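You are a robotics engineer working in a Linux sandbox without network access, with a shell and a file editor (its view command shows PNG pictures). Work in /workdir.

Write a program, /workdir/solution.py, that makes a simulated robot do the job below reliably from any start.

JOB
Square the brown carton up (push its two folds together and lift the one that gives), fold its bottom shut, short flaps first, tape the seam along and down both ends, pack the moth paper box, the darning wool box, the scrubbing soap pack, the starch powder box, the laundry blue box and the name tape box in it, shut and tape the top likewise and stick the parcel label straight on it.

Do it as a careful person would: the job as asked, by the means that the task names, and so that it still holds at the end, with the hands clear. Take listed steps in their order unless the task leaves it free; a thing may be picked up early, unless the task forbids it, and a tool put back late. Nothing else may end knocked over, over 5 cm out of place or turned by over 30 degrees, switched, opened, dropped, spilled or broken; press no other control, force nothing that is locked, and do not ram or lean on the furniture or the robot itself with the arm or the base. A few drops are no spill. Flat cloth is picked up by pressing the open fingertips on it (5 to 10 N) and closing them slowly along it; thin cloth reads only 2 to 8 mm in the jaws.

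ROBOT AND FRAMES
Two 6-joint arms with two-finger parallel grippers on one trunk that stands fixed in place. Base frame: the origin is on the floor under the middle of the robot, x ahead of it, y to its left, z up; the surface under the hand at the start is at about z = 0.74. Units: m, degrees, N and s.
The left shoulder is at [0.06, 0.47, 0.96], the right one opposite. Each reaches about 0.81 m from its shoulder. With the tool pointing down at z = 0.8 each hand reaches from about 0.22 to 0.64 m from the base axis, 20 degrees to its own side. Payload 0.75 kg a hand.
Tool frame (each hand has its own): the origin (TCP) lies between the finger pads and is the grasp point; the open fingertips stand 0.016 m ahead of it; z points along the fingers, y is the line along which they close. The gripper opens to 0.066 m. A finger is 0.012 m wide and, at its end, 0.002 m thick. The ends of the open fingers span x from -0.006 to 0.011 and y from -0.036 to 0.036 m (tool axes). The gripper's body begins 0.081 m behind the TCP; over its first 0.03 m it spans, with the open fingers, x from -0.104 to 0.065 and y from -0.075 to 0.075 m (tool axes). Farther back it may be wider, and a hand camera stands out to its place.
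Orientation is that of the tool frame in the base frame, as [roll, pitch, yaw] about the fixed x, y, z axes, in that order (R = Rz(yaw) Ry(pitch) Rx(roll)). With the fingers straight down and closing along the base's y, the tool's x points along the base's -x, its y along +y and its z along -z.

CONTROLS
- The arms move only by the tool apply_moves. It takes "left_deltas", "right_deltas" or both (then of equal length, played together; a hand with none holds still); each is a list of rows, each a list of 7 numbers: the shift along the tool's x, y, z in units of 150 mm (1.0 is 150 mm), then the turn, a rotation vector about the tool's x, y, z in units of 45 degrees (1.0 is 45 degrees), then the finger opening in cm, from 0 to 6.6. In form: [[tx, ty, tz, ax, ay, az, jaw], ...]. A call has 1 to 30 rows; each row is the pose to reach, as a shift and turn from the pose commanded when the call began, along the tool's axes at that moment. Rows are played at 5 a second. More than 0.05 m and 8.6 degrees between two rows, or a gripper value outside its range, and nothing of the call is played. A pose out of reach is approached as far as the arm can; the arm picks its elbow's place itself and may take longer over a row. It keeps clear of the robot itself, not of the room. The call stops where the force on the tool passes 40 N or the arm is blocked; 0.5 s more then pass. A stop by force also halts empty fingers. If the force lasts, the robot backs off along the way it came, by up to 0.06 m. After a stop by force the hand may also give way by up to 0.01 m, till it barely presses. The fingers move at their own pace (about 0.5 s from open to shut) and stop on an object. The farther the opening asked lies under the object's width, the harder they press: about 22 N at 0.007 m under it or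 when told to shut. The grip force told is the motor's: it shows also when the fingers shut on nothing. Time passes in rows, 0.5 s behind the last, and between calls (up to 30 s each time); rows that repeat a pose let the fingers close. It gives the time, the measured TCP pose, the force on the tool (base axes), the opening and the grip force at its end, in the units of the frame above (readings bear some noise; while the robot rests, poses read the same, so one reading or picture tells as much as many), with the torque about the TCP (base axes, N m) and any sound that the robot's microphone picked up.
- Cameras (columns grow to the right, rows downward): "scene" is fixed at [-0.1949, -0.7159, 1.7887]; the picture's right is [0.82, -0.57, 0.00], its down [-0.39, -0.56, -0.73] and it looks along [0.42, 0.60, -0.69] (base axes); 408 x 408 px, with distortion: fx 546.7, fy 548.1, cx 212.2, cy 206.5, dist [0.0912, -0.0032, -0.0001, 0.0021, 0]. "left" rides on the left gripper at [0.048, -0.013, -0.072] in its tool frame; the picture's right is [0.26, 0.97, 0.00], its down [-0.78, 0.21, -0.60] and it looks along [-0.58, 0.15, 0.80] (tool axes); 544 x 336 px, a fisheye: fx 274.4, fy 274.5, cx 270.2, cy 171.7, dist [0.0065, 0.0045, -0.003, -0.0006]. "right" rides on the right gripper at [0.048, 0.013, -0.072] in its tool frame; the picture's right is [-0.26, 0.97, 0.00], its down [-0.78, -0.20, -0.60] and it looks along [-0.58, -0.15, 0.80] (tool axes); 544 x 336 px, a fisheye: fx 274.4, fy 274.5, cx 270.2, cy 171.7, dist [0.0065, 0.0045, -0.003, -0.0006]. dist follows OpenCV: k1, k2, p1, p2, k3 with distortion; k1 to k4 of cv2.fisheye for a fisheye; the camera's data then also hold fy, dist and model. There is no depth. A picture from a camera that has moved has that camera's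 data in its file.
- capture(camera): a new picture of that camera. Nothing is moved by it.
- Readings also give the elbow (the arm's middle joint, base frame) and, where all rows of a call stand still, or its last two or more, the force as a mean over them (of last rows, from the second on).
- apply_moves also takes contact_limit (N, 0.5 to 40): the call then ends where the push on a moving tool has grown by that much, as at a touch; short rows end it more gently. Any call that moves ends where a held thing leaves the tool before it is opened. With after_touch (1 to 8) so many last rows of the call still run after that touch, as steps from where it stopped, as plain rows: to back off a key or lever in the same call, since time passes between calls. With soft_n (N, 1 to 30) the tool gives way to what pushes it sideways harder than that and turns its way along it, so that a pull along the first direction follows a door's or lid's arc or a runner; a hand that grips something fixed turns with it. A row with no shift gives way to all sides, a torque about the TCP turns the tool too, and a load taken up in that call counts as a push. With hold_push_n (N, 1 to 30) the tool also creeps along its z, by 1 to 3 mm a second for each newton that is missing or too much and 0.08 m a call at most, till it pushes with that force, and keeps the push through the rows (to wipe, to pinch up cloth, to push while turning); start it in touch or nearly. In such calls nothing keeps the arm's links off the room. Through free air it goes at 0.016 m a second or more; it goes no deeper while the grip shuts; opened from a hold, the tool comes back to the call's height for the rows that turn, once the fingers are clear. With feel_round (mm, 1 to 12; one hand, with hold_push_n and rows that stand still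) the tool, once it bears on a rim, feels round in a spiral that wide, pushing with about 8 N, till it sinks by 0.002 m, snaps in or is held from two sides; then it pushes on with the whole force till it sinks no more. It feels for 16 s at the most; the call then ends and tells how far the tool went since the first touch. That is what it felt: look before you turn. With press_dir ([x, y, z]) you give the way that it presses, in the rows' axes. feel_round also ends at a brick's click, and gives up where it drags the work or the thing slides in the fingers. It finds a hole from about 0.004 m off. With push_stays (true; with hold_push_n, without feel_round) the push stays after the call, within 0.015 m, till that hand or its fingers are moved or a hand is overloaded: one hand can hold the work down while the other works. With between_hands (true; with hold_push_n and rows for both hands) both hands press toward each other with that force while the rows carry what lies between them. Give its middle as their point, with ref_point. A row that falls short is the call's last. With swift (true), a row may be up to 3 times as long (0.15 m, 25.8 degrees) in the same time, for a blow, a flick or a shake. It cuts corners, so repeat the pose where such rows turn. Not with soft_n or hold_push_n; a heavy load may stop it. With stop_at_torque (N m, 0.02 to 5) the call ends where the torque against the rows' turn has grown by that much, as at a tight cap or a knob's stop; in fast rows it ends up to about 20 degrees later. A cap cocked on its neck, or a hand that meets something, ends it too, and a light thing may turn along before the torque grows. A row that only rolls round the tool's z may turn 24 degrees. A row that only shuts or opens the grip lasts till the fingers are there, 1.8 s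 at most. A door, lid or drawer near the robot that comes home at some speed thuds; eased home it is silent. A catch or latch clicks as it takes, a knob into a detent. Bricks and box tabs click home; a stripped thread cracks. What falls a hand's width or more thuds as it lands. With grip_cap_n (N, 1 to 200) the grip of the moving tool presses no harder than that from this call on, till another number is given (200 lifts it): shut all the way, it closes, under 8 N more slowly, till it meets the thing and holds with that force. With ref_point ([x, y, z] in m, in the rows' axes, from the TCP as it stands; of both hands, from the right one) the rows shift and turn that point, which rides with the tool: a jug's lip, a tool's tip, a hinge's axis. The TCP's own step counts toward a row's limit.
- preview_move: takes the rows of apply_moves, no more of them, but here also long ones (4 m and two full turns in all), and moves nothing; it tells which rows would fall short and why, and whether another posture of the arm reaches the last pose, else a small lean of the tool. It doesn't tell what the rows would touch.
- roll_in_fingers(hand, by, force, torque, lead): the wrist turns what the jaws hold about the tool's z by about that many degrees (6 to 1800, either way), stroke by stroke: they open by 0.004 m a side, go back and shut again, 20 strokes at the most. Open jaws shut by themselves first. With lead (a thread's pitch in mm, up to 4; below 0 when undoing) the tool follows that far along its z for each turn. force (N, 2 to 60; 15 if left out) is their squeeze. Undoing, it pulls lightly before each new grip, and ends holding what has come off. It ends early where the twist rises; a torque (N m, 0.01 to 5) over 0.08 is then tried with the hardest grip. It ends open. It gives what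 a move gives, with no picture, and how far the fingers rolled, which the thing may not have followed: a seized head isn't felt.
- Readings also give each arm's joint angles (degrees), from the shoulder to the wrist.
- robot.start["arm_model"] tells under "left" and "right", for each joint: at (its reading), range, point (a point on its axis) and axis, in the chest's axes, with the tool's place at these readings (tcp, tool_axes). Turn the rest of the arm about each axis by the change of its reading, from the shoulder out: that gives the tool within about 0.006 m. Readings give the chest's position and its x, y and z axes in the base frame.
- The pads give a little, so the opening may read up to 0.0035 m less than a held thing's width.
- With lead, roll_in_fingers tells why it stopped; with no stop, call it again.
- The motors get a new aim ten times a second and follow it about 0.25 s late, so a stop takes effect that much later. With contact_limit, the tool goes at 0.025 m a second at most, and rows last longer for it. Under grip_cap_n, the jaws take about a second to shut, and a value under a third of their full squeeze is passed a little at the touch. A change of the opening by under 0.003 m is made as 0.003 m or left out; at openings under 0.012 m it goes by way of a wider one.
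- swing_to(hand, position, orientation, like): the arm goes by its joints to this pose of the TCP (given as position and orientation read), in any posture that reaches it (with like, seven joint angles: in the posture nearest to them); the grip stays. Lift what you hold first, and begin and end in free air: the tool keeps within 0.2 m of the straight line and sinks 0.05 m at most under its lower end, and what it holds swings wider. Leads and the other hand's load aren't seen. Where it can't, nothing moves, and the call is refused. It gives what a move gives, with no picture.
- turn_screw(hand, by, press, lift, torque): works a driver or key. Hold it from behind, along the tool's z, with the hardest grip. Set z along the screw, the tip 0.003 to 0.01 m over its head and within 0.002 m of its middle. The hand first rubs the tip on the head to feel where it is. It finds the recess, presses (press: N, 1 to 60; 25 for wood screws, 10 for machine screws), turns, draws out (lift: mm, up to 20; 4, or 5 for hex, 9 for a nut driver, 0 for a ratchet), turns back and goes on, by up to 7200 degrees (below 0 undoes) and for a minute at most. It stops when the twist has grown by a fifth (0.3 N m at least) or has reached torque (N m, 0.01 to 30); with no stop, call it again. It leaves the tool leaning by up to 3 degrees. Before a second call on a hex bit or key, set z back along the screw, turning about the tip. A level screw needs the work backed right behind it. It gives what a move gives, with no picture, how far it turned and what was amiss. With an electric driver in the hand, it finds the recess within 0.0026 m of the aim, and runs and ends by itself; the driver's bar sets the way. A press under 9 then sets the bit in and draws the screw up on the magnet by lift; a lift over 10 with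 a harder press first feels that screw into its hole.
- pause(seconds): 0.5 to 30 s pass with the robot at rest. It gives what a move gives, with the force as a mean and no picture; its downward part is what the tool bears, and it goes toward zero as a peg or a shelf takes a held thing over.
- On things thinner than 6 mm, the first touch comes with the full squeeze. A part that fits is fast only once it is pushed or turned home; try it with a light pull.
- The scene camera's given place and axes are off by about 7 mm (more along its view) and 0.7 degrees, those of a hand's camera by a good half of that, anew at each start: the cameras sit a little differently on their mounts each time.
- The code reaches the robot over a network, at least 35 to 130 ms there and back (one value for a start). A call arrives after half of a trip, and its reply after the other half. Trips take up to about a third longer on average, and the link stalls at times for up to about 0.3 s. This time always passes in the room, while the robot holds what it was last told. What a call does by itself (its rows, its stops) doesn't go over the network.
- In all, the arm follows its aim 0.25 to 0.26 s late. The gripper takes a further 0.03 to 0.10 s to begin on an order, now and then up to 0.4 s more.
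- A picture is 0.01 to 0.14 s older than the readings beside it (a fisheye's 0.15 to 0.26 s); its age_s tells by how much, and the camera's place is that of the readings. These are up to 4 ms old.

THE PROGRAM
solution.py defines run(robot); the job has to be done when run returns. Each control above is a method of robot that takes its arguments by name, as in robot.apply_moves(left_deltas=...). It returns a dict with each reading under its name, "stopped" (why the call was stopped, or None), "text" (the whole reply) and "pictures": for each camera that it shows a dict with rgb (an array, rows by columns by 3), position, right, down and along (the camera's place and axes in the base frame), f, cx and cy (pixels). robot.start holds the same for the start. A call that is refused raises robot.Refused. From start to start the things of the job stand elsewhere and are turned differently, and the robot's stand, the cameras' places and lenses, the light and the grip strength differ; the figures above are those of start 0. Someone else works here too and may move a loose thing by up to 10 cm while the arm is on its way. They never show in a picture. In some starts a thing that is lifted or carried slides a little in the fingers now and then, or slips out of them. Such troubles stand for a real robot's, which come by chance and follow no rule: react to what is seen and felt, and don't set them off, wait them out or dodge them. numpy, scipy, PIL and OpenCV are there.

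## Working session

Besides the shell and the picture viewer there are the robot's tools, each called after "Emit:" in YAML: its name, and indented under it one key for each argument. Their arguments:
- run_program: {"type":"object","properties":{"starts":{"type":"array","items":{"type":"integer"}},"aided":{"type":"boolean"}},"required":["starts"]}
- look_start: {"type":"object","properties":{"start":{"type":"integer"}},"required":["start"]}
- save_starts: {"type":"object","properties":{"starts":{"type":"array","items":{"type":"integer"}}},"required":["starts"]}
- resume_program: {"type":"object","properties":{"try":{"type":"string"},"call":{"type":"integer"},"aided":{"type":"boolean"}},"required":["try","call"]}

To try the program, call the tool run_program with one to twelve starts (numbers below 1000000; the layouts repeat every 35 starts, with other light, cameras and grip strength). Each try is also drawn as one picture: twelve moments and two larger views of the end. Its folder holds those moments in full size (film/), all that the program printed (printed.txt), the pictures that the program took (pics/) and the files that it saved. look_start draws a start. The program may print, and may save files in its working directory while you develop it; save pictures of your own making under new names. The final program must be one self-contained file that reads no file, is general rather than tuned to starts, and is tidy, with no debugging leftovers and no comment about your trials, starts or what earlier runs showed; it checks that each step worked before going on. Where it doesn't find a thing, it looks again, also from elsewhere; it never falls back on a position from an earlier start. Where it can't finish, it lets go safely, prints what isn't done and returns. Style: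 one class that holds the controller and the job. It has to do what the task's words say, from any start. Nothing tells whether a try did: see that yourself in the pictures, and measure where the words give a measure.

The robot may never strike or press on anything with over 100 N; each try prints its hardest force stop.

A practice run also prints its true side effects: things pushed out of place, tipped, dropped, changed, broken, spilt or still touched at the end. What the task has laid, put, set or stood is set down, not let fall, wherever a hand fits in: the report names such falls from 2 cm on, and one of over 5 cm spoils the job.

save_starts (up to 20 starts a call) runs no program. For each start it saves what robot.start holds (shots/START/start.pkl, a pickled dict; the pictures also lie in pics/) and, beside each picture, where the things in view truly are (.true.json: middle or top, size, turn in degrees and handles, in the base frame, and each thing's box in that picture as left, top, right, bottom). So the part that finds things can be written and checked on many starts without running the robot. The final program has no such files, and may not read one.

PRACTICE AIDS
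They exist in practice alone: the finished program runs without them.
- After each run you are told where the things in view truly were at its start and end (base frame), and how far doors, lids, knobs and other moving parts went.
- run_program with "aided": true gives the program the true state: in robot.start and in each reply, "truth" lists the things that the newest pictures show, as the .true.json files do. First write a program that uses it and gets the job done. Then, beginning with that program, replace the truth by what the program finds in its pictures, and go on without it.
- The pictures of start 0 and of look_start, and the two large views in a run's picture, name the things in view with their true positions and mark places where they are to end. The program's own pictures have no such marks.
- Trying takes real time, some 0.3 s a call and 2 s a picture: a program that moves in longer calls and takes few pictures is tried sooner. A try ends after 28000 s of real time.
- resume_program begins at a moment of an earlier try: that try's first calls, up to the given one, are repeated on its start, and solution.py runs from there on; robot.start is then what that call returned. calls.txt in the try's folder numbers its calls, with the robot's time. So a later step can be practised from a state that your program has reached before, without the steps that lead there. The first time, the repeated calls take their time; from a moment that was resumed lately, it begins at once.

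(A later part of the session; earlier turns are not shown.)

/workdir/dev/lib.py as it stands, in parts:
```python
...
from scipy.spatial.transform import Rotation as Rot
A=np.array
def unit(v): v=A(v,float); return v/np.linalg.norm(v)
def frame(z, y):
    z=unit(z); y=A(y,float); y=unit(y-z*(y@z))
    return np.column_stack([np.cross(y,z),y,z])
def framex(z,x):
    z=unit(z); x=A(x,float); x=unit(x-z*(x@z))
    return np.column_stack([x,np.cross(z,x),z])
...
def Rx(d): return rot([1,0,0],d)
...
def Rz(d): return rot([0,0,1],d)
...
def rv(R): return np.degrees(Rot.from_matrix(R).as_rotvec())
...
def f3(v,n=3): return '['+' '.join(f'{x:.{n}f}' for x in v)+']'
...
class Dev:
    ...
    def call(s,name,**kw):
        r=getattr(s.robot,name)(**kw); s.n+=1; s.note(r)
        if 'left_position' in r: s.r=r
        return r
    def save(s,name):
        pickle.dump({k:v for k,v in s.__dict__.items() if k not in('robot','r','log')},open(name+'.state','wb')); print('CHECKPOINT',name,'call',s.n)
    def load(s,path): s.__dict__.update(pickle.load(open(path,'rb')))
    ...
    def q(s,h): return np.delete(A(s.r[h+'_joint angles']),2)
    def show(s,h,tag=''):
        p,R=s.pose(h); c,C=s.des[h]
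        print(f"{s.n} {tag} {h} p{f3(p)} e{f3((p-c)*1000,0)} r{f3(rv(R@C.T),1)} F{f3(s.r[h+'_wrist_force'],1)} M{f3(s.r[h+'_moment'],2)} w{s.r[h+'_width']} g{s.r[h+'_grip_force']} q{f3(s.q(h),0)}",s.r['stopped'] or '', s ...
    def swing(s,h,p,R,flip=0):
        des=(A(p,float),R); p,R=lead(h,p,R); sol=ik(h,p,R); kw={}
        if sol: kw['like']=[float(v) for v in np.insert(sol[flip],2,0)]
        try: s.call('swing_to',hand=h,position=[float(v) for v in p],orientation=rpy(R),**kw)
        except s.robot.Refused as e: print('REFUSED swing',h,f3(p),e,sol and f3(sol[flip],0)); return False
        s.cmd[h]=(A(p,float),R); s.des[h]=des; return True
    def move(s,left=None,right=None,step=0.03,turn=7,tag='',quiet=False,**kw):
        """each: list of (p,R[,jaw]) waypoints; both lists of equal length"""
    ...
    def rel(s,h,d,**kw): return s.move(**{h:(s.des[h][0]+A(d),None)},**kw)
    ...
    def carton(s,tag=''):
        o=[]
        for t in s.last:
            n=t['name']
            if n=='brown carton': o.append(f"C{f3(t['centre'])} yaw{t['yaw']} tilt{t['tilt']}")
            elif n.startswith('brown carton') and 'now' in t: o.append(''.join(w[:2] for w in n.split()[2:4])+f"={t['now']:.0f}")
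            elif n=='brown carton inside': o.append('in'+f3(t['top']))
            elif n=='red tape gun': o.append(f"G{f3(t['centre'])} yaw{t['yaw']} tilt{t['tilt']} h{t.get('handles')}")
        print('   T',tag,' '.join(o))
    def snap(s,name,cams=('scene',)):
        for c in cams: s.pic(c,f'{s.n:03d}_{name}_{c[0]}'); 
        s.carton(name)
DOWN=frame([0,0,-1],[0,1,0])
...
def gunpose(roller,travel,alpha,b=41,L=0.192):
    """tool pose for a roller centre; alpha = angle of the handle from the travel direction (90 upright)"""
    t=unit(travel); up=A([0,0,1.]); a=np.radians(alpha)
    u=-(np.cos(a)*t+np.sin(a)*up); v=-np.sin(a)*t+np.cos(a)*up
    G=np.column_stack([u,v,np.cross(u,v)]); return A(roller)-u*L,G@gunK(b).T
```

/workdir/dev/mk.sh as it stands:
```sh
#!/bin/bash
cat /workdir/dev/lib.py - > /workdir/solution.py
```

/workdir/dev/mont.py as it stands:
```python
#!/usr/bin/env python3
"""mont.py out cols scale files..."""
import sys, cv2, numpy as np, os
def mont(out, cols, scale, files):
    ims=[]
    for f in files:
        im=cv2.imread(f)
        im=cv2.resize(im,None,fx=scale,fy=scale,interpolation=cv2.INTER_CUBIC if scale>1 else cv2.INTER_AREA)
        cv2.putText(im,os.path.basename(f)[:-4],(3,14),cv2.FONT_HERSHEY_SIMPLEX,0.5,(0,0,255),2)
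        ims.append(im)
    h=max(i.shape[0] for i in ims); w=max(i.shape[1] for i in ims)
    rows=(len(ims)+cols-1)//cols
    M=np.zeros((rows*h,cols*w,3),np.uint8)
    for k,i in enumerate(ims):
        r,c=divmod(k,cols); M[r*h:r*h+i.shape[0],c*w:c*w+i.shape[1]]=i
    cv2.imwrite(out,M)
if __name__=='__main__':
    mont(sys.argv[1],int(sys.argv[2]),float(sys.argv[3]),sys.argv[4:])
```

```bash
cd /workdir; R=$(ls -d runs/* | tail -1); echo $R; dev/mont.py tmp/m.png 3 1 $R/0*.png; grep -v '^   T' $R/printed.txt | head -8
```

```text
runs/010_start36
32  right p[0.492 -0.114 0.984] e[-4 -4 -5] r[-0.8 0.9 -0.1] F[-3.3 -2.1 -4.3] M[-0.02 0.15 0.02] w0.0217 g20.0 q[27 24 84 52 52 86]  
34  right p[0.497 -0.112 0.967] e[0 -2 3] r[-0.2 -0.1 -0.0] F[0.6 0.5 -2.4] M[-0.04 0.18 0.03] w0.0217 g20.0 q[27 26 86 54 50 82]  
35  right p[0.497 -0.112 0.958] e[1 -2 4] r[-0.1 -0.2 -0.2] F[1.1 0.4 -2.1] M[-0.02 0.18 0.07] w0.0217 g19.6 q[27 26 86 56 49 80]  
36  right p[0.499 -0.110 0.957] e[2 -0 13] r[1.0 -0.7 -0.5] F[0.3 -0.8 3.4] M[-0.10 0.22 0.02] w0.0217 g19.9 q[27 26 87 58 48 79]  
38  right p[0.487 -0.113 0.957] e[10 -3 13] r[1.5 -1.1 -1.3] F[3.7 0.5 6.7] M[0.17 -0.04 0.00] w0.0217 g20.6 q[27 24 92 60 46 76]  
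40  right p[0.456 -0.112 0.957] e[9 -2 13] r[1.5 -1.2 -1.3] F[4.3 1.3 5.6] M[0.20 -0.07 -0.03] w0.0217 g19.9 q[29 19 99 62 43 74]  
42  right p[0.426 -0.111 0.957] e[9 -1 13] r[1.6 -1.3 -1.2] F[3.0 0.5 7.1] M[0.11 -0.03 0.00] w0.0217 g19.6 q[31 15 105 65 40 72]  
44  right p[0.397 -0.110 0.958] e[10 0 14] r[1.6 -0.8 -1.3] F[2.9 0.5 8.6] M[0.09 0.00 0.03] w0.0217 g19.5 q[34 11 111 67 37 71]  
```

View /workdir/tmp/m.png

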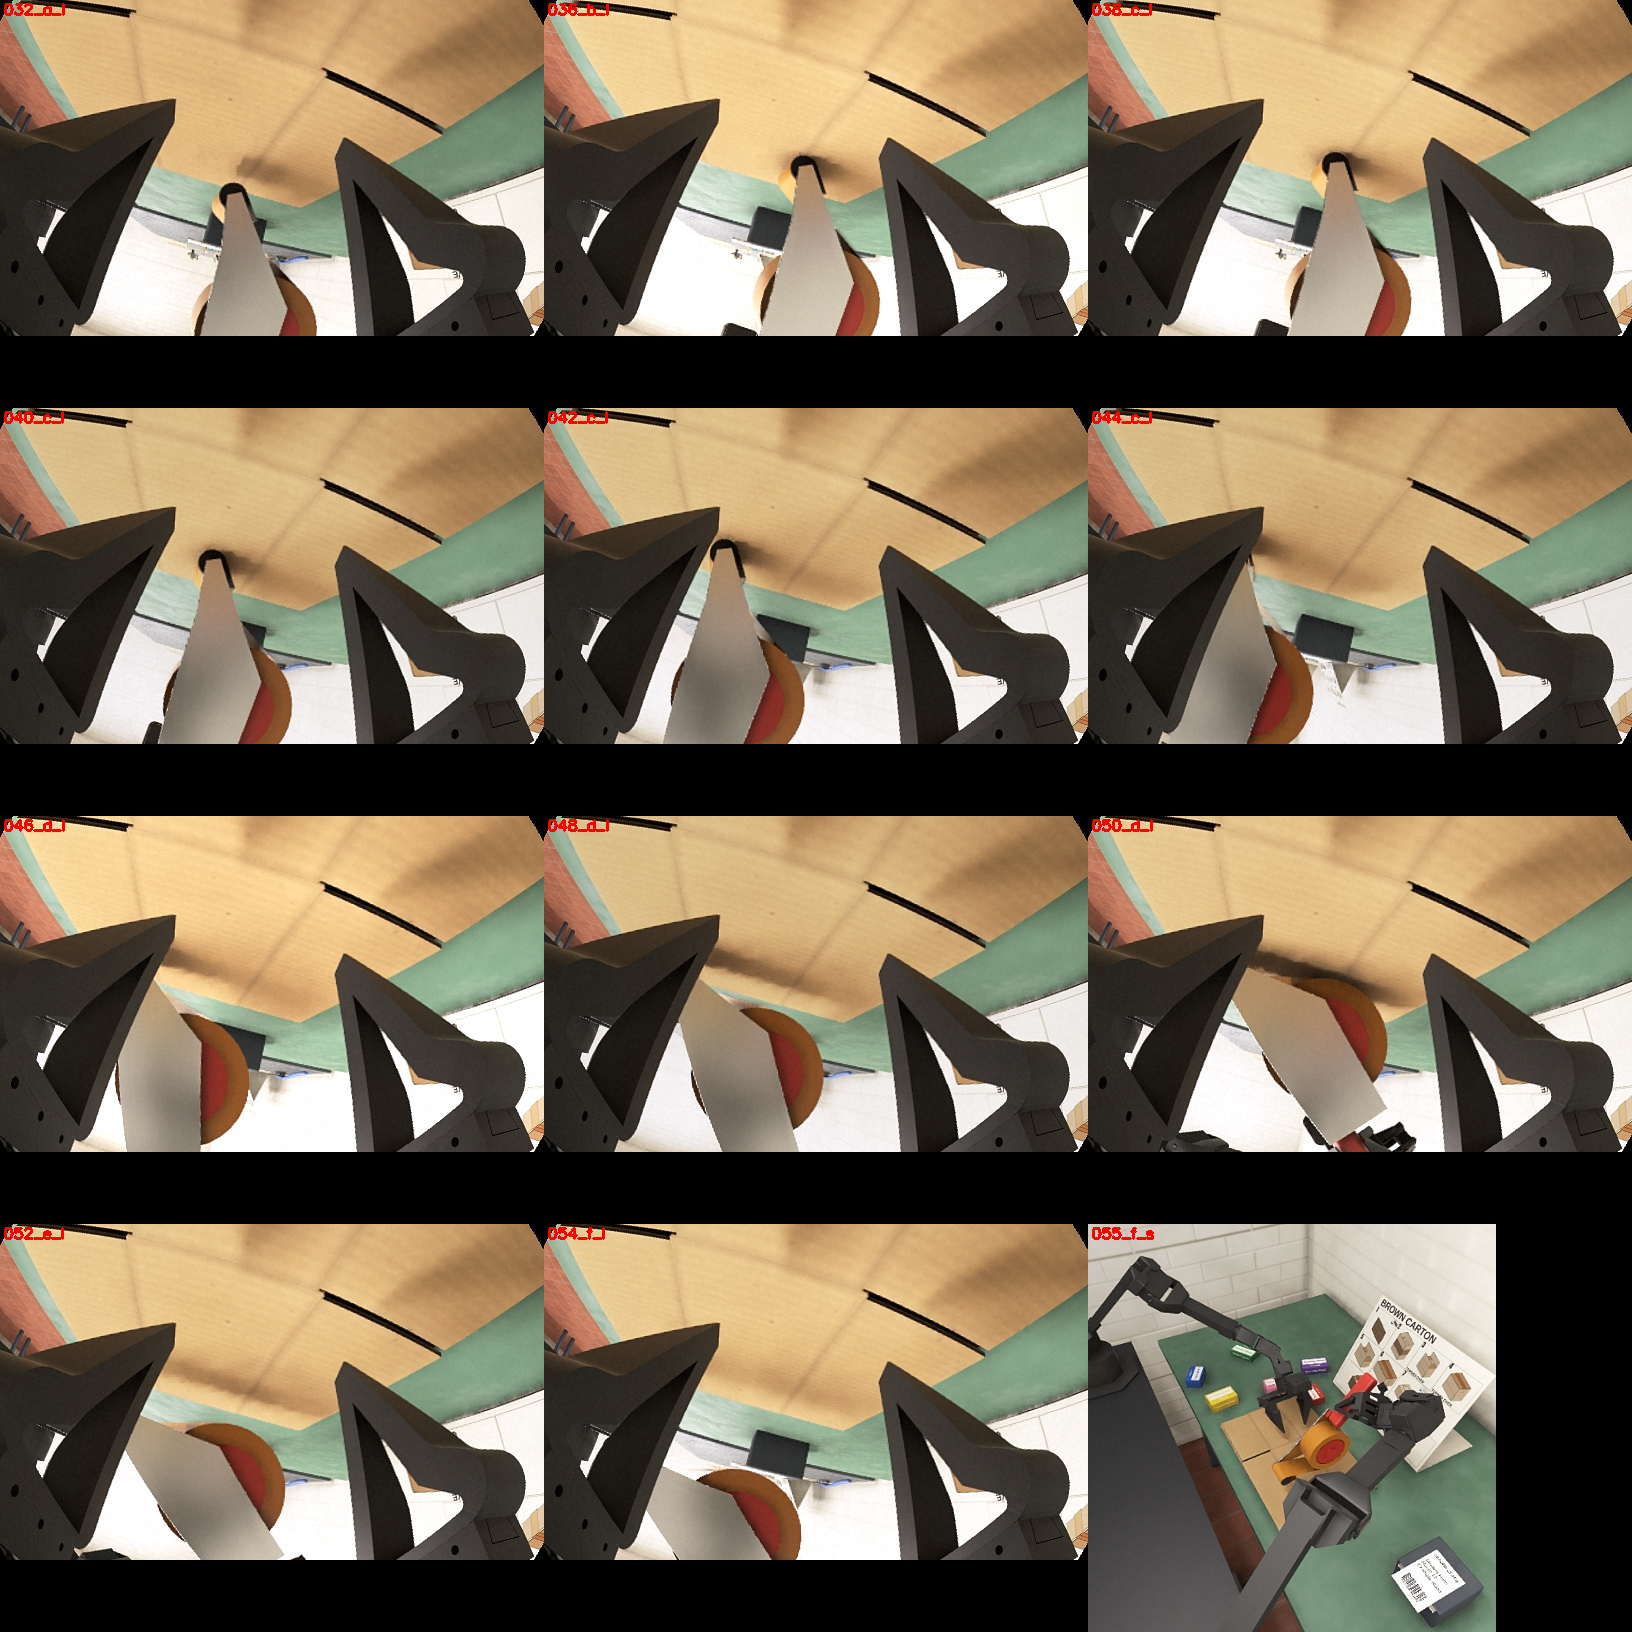

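```bash
cd /workdir
dev/mk.sh <<'E'
def run(robot):
    d=Dev(robot)
    RL=Rx(-20)@Rz(-90)@DOWN; RR=Rx(20)@Rz(90)@DOWN
    tip=lambda p,R:A(p)-R[:,2]*0.016
    L=lambda y,z,R=RL:(tip([0.445,y,z],R),R,0)
    Rr=lambda y,z,R=RR:(tip([0.425,y,z],R),R,0)
    d.swing('left',*L(0.222,0.85)[:2]); d.swing('right',*Rr(-0.222,0.85)[:2])
    d.move(left=L(0.222,0.78),right=Rr(-0.222,0.78),quiet=True)
    d.move(left=L(0.222,0.737),right=Rr(-0.222,0.737),step=0.008)
    d.move(left=L(0.203,0.742),right=Rr(-0.203,0.742),step=0.004)
    d.snap('b',['left','right'])
    d.move(left=L(0.195,0.742),right=Rr(-0.195,0.744),step=0.004)
    d.snap('c',['scene'])
    for a in (4,10,20,30,40):
        t=np.radians(a); d.move(left=L(0.195,0.742),right=Rr(-0.035+0.01-0.17*np.cos(t),0.745+0.17*np.sin(t)),step=0.006)
        d.snap('d%d'%a,['scene'])
    d.snap('e',['right','left'])
    d.save('e')
    d.rel('right',[0,-0.06,0.0]); d.snap('f',['scene'])
    d.call('pause',seconds=10); d.snap('f',['scene'])
E
cat > dev/last.sh <<'E'
#!/bin/bash
# montage of the newest run's own pictures: last.sh cols scale [glob]
cd /workdir; R=$(ls -dt runs/* | head -1); echo $R; dev/mont.py tmp/m.png ${1:-4} ${2:-0.8} $(ls $R/${3:-[0-9]*}.png)
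E
chmod +x dev/last.sh
```

```text
(no output)
```

Emit:
run_program:
  starts: [36]
  aided: true

```text
start 36: the program ran to its end; ended at 29 s after 25 calls; force stops 0; side effects: post carton left is still touched; picture: runs/011_start36/film.png
truly, at the start (base frame, m): brown carton middle [0.45, 0.085, 0.742], turned -90.0 degrees; moth paper box middle [0.516, 0.488, 0.752], turned 122.0 degrees; brown carton inside top [0.405, 0.085, 0.828], turned -90.0 degrees; darning wool box middle [0.688, 0.298, 0.755], turned -20.0 degrees; scrubbing soap pack middle [0.355, 0.29, 0.757], turned 4.0 degrees; starch powder box middle [0.531, 0.26, 0.759], turned -9.0 degrees; laundry blue box middle [0.32, 0.435, 0.755], turned -121.0 degrees; name tape box middle [0.617, 0.175, 0.753], turned 85.0 degrees; parcel label middle [0.51, -0.455, 0.815], turned -90.0 degrees; brown carton back bottom flap middle [0.356, -0.085, 0.752], turned to 0.0 degrees (shut 90.0, open 0.0); brown carton right bottom flap middle [0.36, -0.12, 0.745], turned to -0.0 degrees (shut 90.0, open 0.0); brown carton front bottom flap middle [0.356, 0.085, 0.742], turned to 0.0 degrees (shut 90.0, open 0.0); brown carton back wall middle [0.45, -0.085, 0.752], turned to 178.0 degrees (shut 90.0, open 0.0); brown carton left bottom flap middle [0.36, 0.12, 0.749], turned to 0.0 degrees (shut 90.0, open 0.0); brown carton right wall middle [0.45, -0.12, 0.745], turned to 2.0 degrees (shut 90.0, open 0.0); brown carton left wall middle [0.45, 0.12, 0.749], turned to 2.0 degrees (shut 90.0, open 0.0)
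truly, at the end (base frame, m): brown carton middle [0.453, 0.088, 0.742], turned -92.0 degrees; moth paper box middle [0.516, 0.488, 0.752], turned 122.0 degrees; brown carton inside top [0.409, 0.089, 0.828], turned -92.0 degrees; darning wool box middle [0.688, 0.298, 0.755], turned -20.0 degrees; scrubbing soap pack middle [0.355, 0.29, 0.757], turned 4.0 degrees; starch powder box middle [0.531, 0.26, 0.759], turned -9.0 degrees; laundry blue box middle [0.32, 0.435, 0.755], turned -121.0 degrees; name tape box middle [0.617, 0.175, 0.753], turned 85.0 degrees; parcel label middle [0.51, -0.455, 0.815], turned -90.0 degrees; brown carton left wall middle [0.454, 0.123, 0.749], turned to 2.0 degrees (shut 90.0, open 0.0); brown carton left bottom flap middle [0.364, 0.126, 0.749], turned to 0.0 degrees (shut 90.0, open 0.0); brown carton left top flap middle [0.544, 0.12, 0.749], turned to 0.0 degrees (shut 90.0, open 0.0); red tape gun middle [0.474, -0.297, 0.769], turned 4.0 degrees; brown carton front bottom flap middle [0.359, 0.091, 0.742], turned to 0.0 degrees (shut 90.0, open 0.0); brown carton front top flap middle [0.547, 0.085, 0.742], turned to 0.0 degrees (shut 90.0, open 0.0); brown carton right wall middle [0.447, -0.117, 0.745], turned to 2.0 degrees (shut 90.0, open 0.0)
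truly, parts that move: brown carton back bottom flap turns from 90 (shut) to 0 (open) degrees: 0 at the start, 0 to 0 on the way, 0 at the end; brown carton right bottom flap turns from 90 (shut) to 0 (open) degrees: -0 at the start, -0 to -0 on the way, -0 at the end; brown carton front bottom flap turns from 90 (shut) to 0 (open) degrees: 0 at the start, 0 to 0 on the way, 0 at the end; brown carton back wall turns from 90 (shut) to 0 (open) degrees: 178 at the start, 178 to 178 on the way, 178 at the end; brown carton left bottom flap turns from 90 (shut) to 0 (open) degrees: 0 at the start, 0 to 0 on the way, 0 at the end; brown carton right wall turns from 90 (shut) to 0 (open) degrees: 2 at the start, 2 to 2 on the way, 2 at the end; brown carton left wall turns from 90 (shut) to 0 (open) degrees: 2 at the start, 2 to 2 on the way, 2 at the end; brown carton left top flap turns from 90 (shut) to 0 (open) degrees: 0 at the start, 0 to 0 on the way, 0 at the end
 -0.01] w0.0 g16.0 q[28 34 105 30 36 -84]  
   T d4 C[0.453 0.091 0.742] yaw-91.0 tilt0 in[0.408 0.092 0.828] lewa=2 riwa=2 G[0.474 -0.297 0.769] yaw4.0 tilt0 h[[0.382, -0.321, 0.769]] ribo=-0 lebo=0 leto=0 bawa=178
12  left p[0.448 0.205 0.761] e[3 4 4] r[-0.0 -0.6 0.1] F[-2.6 3.1 2.7] M[-0.02 0.01 -0.06] w0.0 g15.4 q[27 36 100 30 38 -86]  
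12  right p[0.422 -0.203 0.782] e[-3 -5 -8] r[-0.6 0.8 -0.0] F[0.0 -0.4 -2.0] M[0.03 -0.07 0.01] w0.0 g15.9 q[29 31 104 28 39 -82]  
   T d10 C[0.453 0.090 0.742] yaw-92.0 tilt0 in[0.408 0.091 0.828] lewa=2 riwa=2 G[0.474 -0.297 0.769] yaw4.0 tilt0 h[[0.382, -0.321, 0.769]] ribo=-0 lebo=0 leto=0 bawa=178
14  left p[0.448 0.204 0.760] e[3 4 3] r[-0.0 -0.6 0.1] F[-3.0 1.7 2.8] M[0.02 -0.04 -0.06] w0.0 g15.3 q[27 37 100 30 38 -86]  
14  right p[0.421 -0.195 0.809] e[-4 -5 -9] r[-0.7 0.8 -0.1] F[0.1 -0.2 -2.3] M[0.03 -0.03 0.02] w0.0 g15.7 q[30 28 103 26 42 -78]  
   T d20 C[0.453 0.090 0.742] yaw-92.0 tilt0 in[0.408 0.091 0.828] lewa=2 riwa=2 lebo=0 leto=0 ribo=-0 G[0.474 -0.297 0.769] yaw4.0 tilt0 h[[0.382, -0.321, 0.769]] bawa=178
16  left p[0.448 0.204 0.761] e[3 3 4] r[-0.0 -0.6 0.0] F[-1.3 1.3 2.5] M[0.03 0.01 -0.06] w0.0 g15.1 q[27 37 100 30 38 -86]  
16  right p[0.421 -0.183 0.836] e[-4 -5 -9] r[-0.8 0.8 -0.1] F[-0.5 -0.5 -1.2] M[0.01 -0.01 0.02] w0.0 g15.6 q[31 26 101 23 46 -74]  
   T d30 C[0.453 0.089 0.742] yaw-92.0 tilt0 in[0.408 0.091 0.828] lewa=2 riwa=2 lebo=0 leto=0 ribo=-0 bawa=178 G[0.474 -0.297 0.769] yaw4.0 tilt0 h[[0.382, -0.321, 0.769]]
18  left p[0.448 0.204 0.761] e[3 3 4] r[-0.0 -0.7 0.0] F[-1.7 2.2 1.2] M[0.05 0.00 -0.03] w0.0 g15.3 q[27 37 100 30 38 -86]  
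18  right p[0.425 -0.165 0.861] e[0 -5 -8] r[-0.6 0.8 -0.2] F[0.8 -0.7 -1.8] M[0.01 -0.05 0.01] w0.0 g15.5 q[33 25 96 22 50 -70]  
   T d40 C[0.453 0.089 0.742] yaw-92.0 tilt0 in[0.408 0.090 0.828] lewa=2 lebo=0 leto=0 riwa=2 bawa=178 ribo=-0 frbo=0
   T e C[0.453 0.089 0.742] yaw-92.0 tilt0 in[0.408 0.090 0.828] lewa=2 lebo=0 leto=0 riwa=2 bawa=178 ribo=-0 frbo=0
CHECKPOINT e call 21
22  right p[0.428 -0.220 0.867] e[3 1 -3] r[-0.1 0.3 -0.2] F[3.9 0.8 -0.7] M[-0.05 0.06 -0.04] w0.0 g15.6 q[26 20 103 24 50 -78]  
   T f C[0.453 0.089 0.742] yaw-92.0 tilt0 in[0.408 0.090 0.828] lewa=2 lebo=0 leto=0 G[0.474 -0.297 0.769] yaw4.0 tilt0 h[[0.382, -0.321, 0.769]] frbo=0 frto=0 riwa=2
   T f C[0.453 0.088 0.742] yaw-92.0 tilt0 in[0.409 0.089 0.828] lewa=2 lebo=0 leto=0 G[0.474 -0.297 0.769] yaw4.0 tilt0 h[[0.382, -0.321, 0.769]] frbo=0 frto=0 riwa=2
```

```bash
cd /workdir; dev/last.sh 4 0.7; head -14 $(ls -dt runs/* | head -1)/printed.txt | cut -c1-150
```

```text
runs/011_start36
4  left p[0.450 0.227 0.759] e[5 -1 7] r[-0.3 -0.8 0.2] F[-0.3 0.3 1.4] M[0.02 0.06 -0.01] w0.0 g15.3 q[24 36 102 31 37 -90]  
4  right p[0.429 -0.226 0.757] e[4 2 5] r[0.4 -0.9 -0.2] F[0.7 0.3 1.4] M[0.00 0.04 0.01] w0.0 g15.3 q[26 34 107 33 34 -92]  
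5  left p[0.446 0.211 0.760] e[1 2 3] r[-0.1 -0.6 0.0] F[-3.4 2.6 0.9] M[0.01 -0.08 -0.02] w0.0 g15.9 q[26 36 101 30 37 -87]  
5  right p[0.425 -0.211 0.759] e[0 -3 2] r[-0.0 -0.5 -0.3] F[-2.2 -2.0 0.7] M[0.02 -0.05 0.06] w0.0 g15.4 q[28 34 106 32 34 -88]  
   T b C[0.451 0.087 0.742] yaw-90.0 tilt0 in[0.406 0.088 0.828] lewa=2 riwa=2 G[0.474 -0.297 0.769] yaw4.0 tilt0 h[[0.382, -0.321, 0.769]] ribo=-0 le
8  left p[0.447 0.205 0.761] e[2 5 4] r[-0.0 -0.5 0.2] F[-3.8 3.7 3.3] M[0.01 -0.02 -0.01] w0.0 g15.5 q[27 36 100 30 38 -86]  
8  right p[0.425 -0.207 0.760] e[0 -7 1] r[-0.2 -0.3 -0.5] F[-2.5 -3.1 0.5] M[-0.04 -0.04 -0.01] w0.0 g15.5 q[28 34 105 31 35 -86]  
   T c C[0.453 0.091 0.742] yaw-91.0 tilt0 in[0.408 0.092 0.828] lewa=2 riwa=2 G[0.474 -0.297 0.769] yaw4.0 tilt0 h[[0.382, -0.321, 0.769]] ribo=-0 le
10  left p[0.448 0.205 0.761] e[3 5 4] r[0.0 -0.6 0.2] F[-3.7 5.1 2.4] M[0.06 -0.05 -0.04] w0.0 g15.6 q[27 36 100 30 38 -86]  
10  right p[0.421 -0.207 0.763] e[-4 -7 -8] r[-0.8 0.9 -0.3] F[-0.9 -2.2 -2.4] M[-0.02 -0.04 -0.01] w0.0 g16.0 q[28 34 105 30 36 -84]  
   T d4 C[0.453 0.091 0.742] yaw-91.0 tilt0 in[0.408 0.092 0.828] lewa=2 riwa=2 G[0.474 -0.297 0.769] yaw4.0 tilt0 h[[0.382, -0.321, 0.769]] ribo=-0 l
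12  left p[0.448 0.205 0.761] e[3 4 4] r[-0.0 -0.6 0.1] F[-2.6 3.1 2.7] M[-0.02 0.01 -0.06] w0.0 g15.4 q[27 36 100 30 38 -86]  
12  right p[0.422 -0.203 0.782] e[-3 -5 -8] r[-0.6 0.8 -0.0] F[0.0 -0.4 -2.0] M[0.03 -0.07 0.01] w0.0 g15.9 q[29 31 104 28 39 -82]  
   T d10 C[0.453 0.090 0.742] yaw-92.0 tilt0 in[0.408 0.091 0.828] lewa=2 riwa=2 G[0.474 -0.297 0.769] yaw4.0 tilt0 h[[0.382, -0.321, 0.769]] ribo=-0 
```

View /workdir/tmp/m.png

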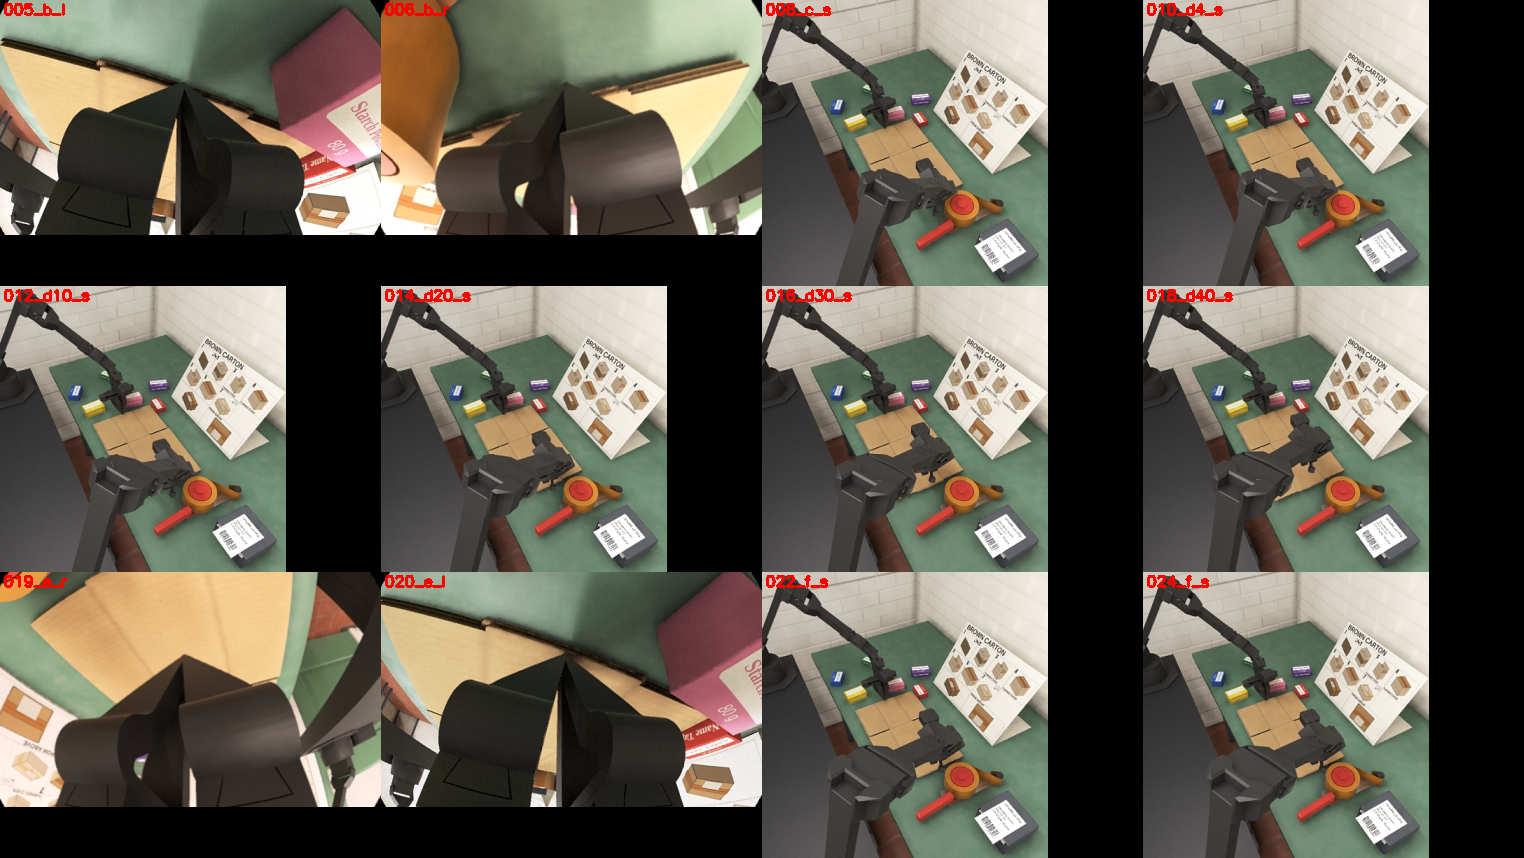

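```bash
cd /workdir; python3 - <<'E'
s=open('dev/lib.py').read()
s=s.replace("A=np.array\n","""A=np.array
import builtins
def print(*a,**k):
    if os.path.exists('.link'):
        with open('log.txt','a') as f: builtins.print(*a,file=f)
    else: builtins.print(*a,**k)
""",1)
s=s.replace(""" r{f3(rv(R@C.T),1)} F{f3(s.r[h+'_wrist_force'],1)} M{f3(s.r[h+'_moment'],2)} w{s.r[h+'_width']} g{s.r[h+'_grip_force']} q{f3(s.q(h),0)}\"""",""" F{f3(s.r[h+'_wrist_force'],0)} w{s.r[h+'_width']*1000:.1f}\"""")
s=s.replace('{tag} {h} p','{tag} {h[0].upper()} p')
s=s.replace("""            elif n=='brown carton inside': o.append('in'+f3(t['top']))
            elif n=='red tape gun':""","""            elif n=='brown carton inside': o.append('in'+f3(t['top'])+f" y{t['yaw']:.0f}")
            elif n=='red tape gun' and t['centre'][2]>0.772:""")
s=s.replace("' '.join(o))","' '.join(sorted(o)))")
open('dev/lib.py','w').write(s)
E
cat > dev/last.sh <<'E'
#!/bin/bash
# log and montage of the newest run's own pictures: last.sh cols scale [glob]
cd /workdir; R=runs/$(ls runs | sort | tail -1); echo $R; cut -c1-200 $R/log.txt | tail -${N:-60}; dev/mont.py tmp/m.png ${1:-4} ${2:-0.8} $(ls $R/${3:-[0-9]*}.png)
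E
dev/mk.sh <<'E'
def run(robot):
    d=Dev(robot)
    RL=Rx(-20)@Rz(-90)@DOWN; RR=Rx(24)@Rz(90)@DOWN
    tip=lambda p,R:A(p)-R[:,2]*0.016
    L=lambda y,z,R=RL:(tip([0.44,y,z],R),R,0)
    Rr=lambda y,z,R=RR:(tip([0.425,y,z],R),R,0)
    d.swing('left',*L(0.222,0.85)[:2]); d.swing('right',*Rr(-0.222,0.85)[:2])
    d.move(left=L(0.222,0.78),right=Rr(-0.222,0.78),quiet=True)
    d.move(left=L(0.222,0.728),right=Rr(-0.222,0.728),step=0.008)
    d.move(left=L(0.203,0.736),right=Rr(-0.203,0.736),step=0.004)
    d.move(left=L(0.175,0.736),right=Rr(-0.175,0.74),step=0.004)
    d.snap('c',['scene','left','right'])
    for a in (6,12,20,30,40):
        t=np.radians(a); k=0.03-0.0004*a
        d.move(left=L(0.205-k,0.738),right=Rr(-0.035+k-0.17*np.cos(t),0.745+0.17*np.sin(t)),step=0.004)
        d.snap('d%d'%a,['scene'])
    d.snap('e',['right','left'])
    d.save('e')
    d.rel('right',[0,-0.08,0.0]); d.snap('f',['scene'])
    d.call('pause',seconds=10); d.snap('f',['scene'])
E
```

```text
(no output)
```

Emit:
run_program:
  starts: [36]
  aided: true

```text
start 36: the program ran to its end; ended at 34 s after 25 calls; force stops 0; side effects: none; picture: runs/012_start36/film.png
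truly, at the start (base frame, m): brown carton middle [0.45, 0.085, 0.742], turned -90.0 degrees; moth paper box middle [0.516, 0.488, 0.752], turned 122.0 degrees; brown carton inside top [0.405, 0.085, 0.828], turned -90.0 degrees; darning wool box middle [0.688, 0.298, 0.755], turned -20.0 degrees; scrubbing soap pack middle [0.355, 0.29, 0.757], turned 4.0 degrees; starch powder box middle [0.531, 0.26, 0.759], turned -9.0 degrees; laundry blue box middle [0.32, 0.435, 0.755], turned -121.0 degrees; name tape box middle [0.617, 0.175, 0.753], turned 85.0 degrees; parcel label middle [0.51, -0.455, 0.815], turned -90.0 degrees; brown carton back bottom flap middle [0.356, -0.085, 0.752], turned to 0.0 degrees (shut 90.0, open 0.0); brown carton right bottom flap middle [0.36, -0.12, 0.745], turned to -0.0 degrees (shut 90.0, open 0.0); brown carton front bottom flap middle [0.356, 0.085, 0.742], turned to 0.0 degrees (shut 90.0, open 0.0); brown carton back wall middle [0.45, -0.085, 0.752], turned to 178.0 degrees (shut 90.0, open 0.0); brown carton left bottom flap middle [0.36, 0.12, 0.749], turned to 0.0 degrees (shut 90.0, open 0.0); brown carton right wall middle [0.45, -0.12, 0.745], turned to 2.0 degrees (shut 90.0, open 0.0); brown carton left wall middle [0.45, 0.12, 0.749], turned to 2.0 degrees (shut 90.0, open 0.0)
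truly, at the end (base frame, m): brown carton middle [0.448, 0.071, 0.742], turned -92.0 degrees; moth paper box middle [0.516, 0.488, 0.752], turned 122.0 degrees; brown carton inside top [0.403, 0.072, 0.829], turned -92.0 degrees; darning wool box middle [0.688, 0.298, 0.755], turned -20.0 degrees; scrubbing soap pack middle [0.355, 0.29, 0.757], turned 4.0 degrees; starch powder box middle [0.531, 0.26, 0.759], turned -9.0 degrees; laundry blue box middle [0.32, 0.435, 0.755], turned -121.0 degrees; name tape box middle [0.619, 0.175, 0.753], turned 88.0 degrees; parcel label middle [0.51, -0.455, 0.815], turned -90.0 degrees; brown carton left wall middle [0.449, 0.106, 0.749], turned to 2.0 degrees (shut 90.0, open 0.0); brown carton left bottom flap middle [0.359, 0.108, 0.748], turned to 0.4 degrees (shut 90.0, open 0.0); brown carton left top flap middle [0.539, 0.103, 0.748], turned to 0.3 degrees (shut 90.0, open 0.0); red tape gun middle [0.476, -0.298, 0.769], turned 3.0 degrees; brown carton front bottom flap middle [0.354, 0.073, 0.742], turned to -0.0 degrees (shut 90.0, open 0.0); brown carton right wall middle [0.442, -0.135, 0.745], turned to 2.0 degrees (shut 90.0, open 0.0); brown carton front top flap middle [0.542, 0.068, 0.742], turned to 0.0 degrees (shut 90.0, open 0.0)
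truly, parts that move: brown carton back bottom flap turns from 90 (shut) to 0 (open) degrees: 0 at the start, 0 to 0 on the way, 0 at the end; brown carton right bottom flap turns from 90 (shut) to 0 (open) degrees: -0 at the start, -0 to -0 on the way, -0 at the end; brown carton front bottom flap turns from 90 (shut) to 0 (open) degrees: 0 at the start, 0 to 0 on the way, -0 at the end; brown carton back wall turns from 90 (shut) to 0 (open) degrees: 178 at the start, 178 to 178 on the way, 178 at the end; brown carton left bottom flap turns from 90 (shut) to 0 (open) degrees: 0 at the start, 0 to 0.4 on the way, 0.4 at the end; brown carton right wall turns from 90 (shut) to 0 (open) degrees: 2 at the start, 2 to 2 on the way, 2 at the end; brown carton left wall turns from 90 (shut) to 0 (open) degrees: 2 at the start, 2 to 2 on the way, 2 at the end; brown carton left top flap turns from 90 (shut) to 0 (open) degrees: 0 at the start, 0 to 0.3 on the way, 0.3 at the end
```

```bash
cd /workdir; dev/last.sh 4 0.7
```

```text
runs/012_start36
4  L p[0.445 0.226 0.754] e[5 -1 11] F[-2 2 10] w0.0  
4  R p[0.428 -0.227 0.755] e[4 1 13] F[-10 -9 23] w0.0  
5  L p[0.440 0.210 0.754] e[-0 1 3] F[-3 3 0] w0.0  
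5  R p[0.429 -0.227 0.755] e[4 -17 5] F[-13 -15 17] w0.0  
6  L p[0.452 0.206 0.754] e[12 26 3] F[-6 16 8] w0.0  
6  R p[0.439 -0.215 0.755] e[14 -33 0] F[-8 -18 8] w0.0  
   T c C[0.458 0.083 0.743] yaw-90.0 tilt0 bawa=178 in[0.414 0.083 0.830] y-90 lebo=0 leto=0 lewa=2 ribo=-0 riwa=2
10  L p[0.452 0.206 0.754] e[12 24 1] F[-3 13 5] w0.0  
10  R p[0.436 -0.215 0.763] e[12 -32 -14] F[1 -14 -3] w0.0  
   T d6 C[0.458 0.083 0.745] yaw-91.0 tilt1 bawa=178 in[0.414 0.085 0.832] y-91 lebo=0 leto=0 lewa=2 ribo=-0 riwa=2
12  L p[0.452 0.206 0.754] e[12 21 1] F[-2 11 5] w0.0  
12  R p[0.436 -0.214 0.783] e[11 -31 -12] F[1 -12 -1] w0.0  
   T d12 C[0.458 0.083 0.751] yaw-91.0 tilt4 bawa=178 in[0.414 0.090 0.838] y-91 lebo=0 leto=0 lewa=2 ribo=-0 riwa=2
14  L p[0.452 0.207 0.754] e[12 18 1] F[-1 9 6] w0.0  
14  R p[0.436 -0.212 0.804] e[11 -33 -14] F[-0 -13 -2] w0.0  
   T d20 C[0.457 0.083 0.757] yaw-91.0 tilt7 bawa=178 in[0.414 0.095 0.844] y-91 lebo=0 leto=0 lewa=2 ribo=-0 riwa=2
16  L p[0.452 0.207 0.754] e[12 14 1] F[3 8 6] w0.0  
16  R p[0.439 -0.207 0.833] e[14 -36 -12] F[-2 -15 1] w0.0  
   T d30 C[0.458 0.085 0.766] yaw-90.0 tilt11 bawa=178 in[0.414 0.102 0.851] y-90 lebo=0 leto=0 lewa=2 ribo=-0 riwa=2
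18  L p[0.452 0.212 0.754] e[12 15 1] F[1 9 4] w0.0  
18  R p[0.445 -0.197 0.858] e[20 -39 -11] F[-0 -17 1] w0.0  
   T d40 C[0.460 0.091 0.774] yaw-90.0 tilt15 bawa=178 in[0.416 0.113 0.858] y-90 lebo=0 leto=0 lewa=2 ribo=-0 rito=-0 riwa=2
   T e C[0.460 0.091 0.774] yaw-90.0 tilt15 bawa=178 in[0.416 0.113 0.858] y-90 lebo=0 leto=0 lewa=2 ribo=-0 rito=-0 riwa=2
CHECKPOINT e call 21
22  R p[0.427 -0.236 0.867] e[2 2 -2] F[3 2 -0] w0.0  
   T f C[0.448 0.071 0.742] yaw-92.0 tilt0 frbo=-0 frto=0 in[0.403 0.072 0.829] y-92 lebo=0 leto=0 lewa=2 riwa=2
   T f C[0.448 0.071 0.742] yaw-92.0 tilt0 frbo=-0 frto=0 in[0.403 0.072 0.829] y-92 lebo=0 leto=0 lewa=2 riwa=2
```

View /workdir/tmp/m.png

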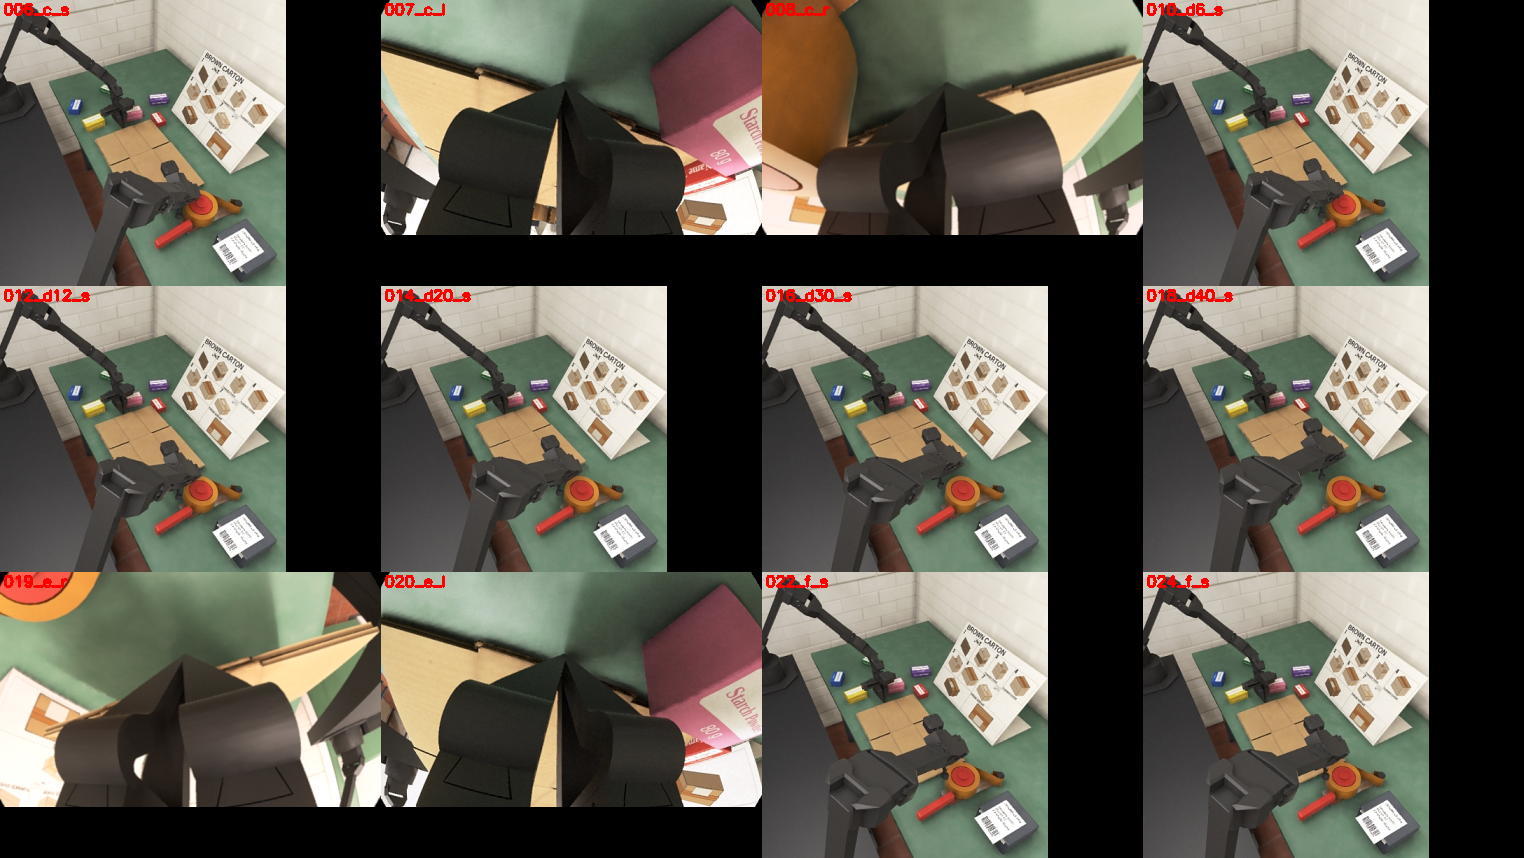

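```bash
cd /workdir
dev/mk.sh <<'E'
def run(robot):
    d=Dev(robot); d.load('/workdir/runs/012_start36/e.state'); d.r=robot.start
    for k in range(6):
        pl=d.des['left'][0]+[-0.002,-0.008,0.001]; pr=d.des['right'][0]+[-0.002,0.007,-0.002]
        d.move(left=(pl,None),right=(pr,None),step=0.003)
        d.snap('k%d'%k,['scene'])
        a=[t['now'] for t in d.last if t['name'].endswith('wall')]
        if a and 6<a[0]<174: break
    d.snap('e',['right','left'])
    d.save('e')
    d.rel('right',[0,-0.12,0.0]); d.snap('f',['scene'])
    d.call('pause',seconds=10); d.snap('f',['scene'])
E
```

```text
(no output)
```

Emit:
resume_program:
  try: "012_start36"
  call: 21
  aided: true

```text
start 36: the program ran to its end; ended at 41 s after 18 calls; force stops 0; side effects: post carton left is still touched; picture: runs/013_start36/film.png
truly, at the start (base frame, m): brown carton middle [0.45, 0.085, 0.742], turned -90.0 degrees; moth paper box middle [0.516, 0.488, 0.752], turned 122.0 degrees; brown carton inside top [0.405, 0.085, 0.828], turned -90.0 degrees; darning wool box middle [0.688, 0.298, 0.755], turned -20.0 degrees; scrubbing soap pack middle [0.355, 0.29, 0.757], turned 4.0 degrees; starch powder box middle [0.531, 0.26, 0.759], turned -9.0 degrees; laundry blue box middle [0.32, 0.435, 0.755], turned -121.0 degrees; name tape box middle [0.617, 0.175, 0.753], turned 85.0 degrees; parcel label middle [0.51, -0.455, 0.815], turned -90.0 degrees; brown carton back bottom flap middle [0.356, -0.085, 0.752], turned to 0.0 degrees (shut 90.0, open 0.0); brown carton right bottom flap middle [0.36, -0.12, 0.745], turned to -0.0 degrees (shut 90.0, open 0.0); brown carton front bottom flap middle [0.356, 0.085, 0.742], turned to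 0.0 degrees (shut 90.0, open 0.0); brown carton back wall middle [0.45, -0.085, 0.752], turned to 178.0 degrees (shut 90.0, open 0.0); brown carton left bottom flap middle [0.36, 0.12, 0.749], turned to 0.0 degrees (shut 90.0, open 0.0); brown carton right wall middle [0.45, -0.12, 0.745], turned to 2.0 degrees (shut 90.0, open 0.0); brown carton left wall middle [0.45, 0.12, 0.749], turned to 2.0 degrees (shut 90.0, open 0.0)
truly, at the end (base frame, m): brown carton middle [0.458, 0.076, 0.742], turned -89.0 degrees; moth paper box middle [0.516, 0.488, 0.752], turned 122.0 degrees; brown carton inside top [0.413, 0.075, 0.828], turned -89.0 degrees; darning wool box middle [0.688, 0.298, 0.755], turned -20.0 degrees; scrubbing soap pack middle [0.355, 0.29, 0.757], turned 4.0 degrees; starch powder box middle [0.531, 0.26, 0.759], turned -9.0 degrees; laundry blue box middle [0.32, 0.435, 0.755], turned -121.0 degrees; name tape box middle [0.621, 0.175, 0.753], turned 91.0 degrees; parcel label middle [0.51, -0.455, 0.815], turned -90.0 degrees; brown carton left wall middle [0.457, 0.111, 0.749], turned to 2.0 degrees (shut 90.0, open 0.0); red tape gun middle [0.476, -0.298, 0.769], turned 3.0 degrees; brown carton left bottom flap middle [0.367, 0.11, 0.748], turned to 0.2 degrees (shut 90.0, open 0.0); brown carton left top flap middle [0.547, 0.113, 0.748], turned to 0.3 degrees (shut 90.0, open 0.0); brown carton front bottom flap middle [0.364, 0.074, 0.742], turned to -0.0 degrees (shut 90.0, open 0.0); brown carton front top flap middle [0.552, 0.078, 0.742], turned to -0.0 degrees (shut 90.0, open 0.0); label feeder middle [0.536, -0.455, 0.777], turned -90.0 degrees
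truly, parts that move: brown carton back bottom flap turns from 90 (shut) to 0 (open) degrees: 0 at the start, 0 to 0 on the way, 0 at the end; brown carton right bottom flap turns from 90 (shut) to 0 (open) degrees: -0 at the start, -0 to -0 on the way, -0 at the end; brown carton front bottom flap turns from 90 (shut) to 0 (open) degrees: 0 at the start, 0 to 0 on the way, -0 at the end; brown carton back wall turns from 90 (shut) to 0 (open) degrees: 178 at the start, 178 to 178 on the way, 178 at the end; brown carton left bottom flap turns from 90 (shut) to 0 (open) degrees: 0 at the start, 0 to 0.2 on the way, 0.2 at the end; brown carton right wall turns from 90 (shut) to 0 (open) degrees: 2 at the start, 2 to 2 on the way, 2 at the end; brown carton left wall turns from 90 (shut) to 0 (open) degrees: 2 at the start, 2 to 2 on the way, 2 at the end; brown carton left top flap turns from 90 (shut) to 0 (open) degrees: 0 at the start, 0 to 0.3 on the way, 0.3 at the end
```

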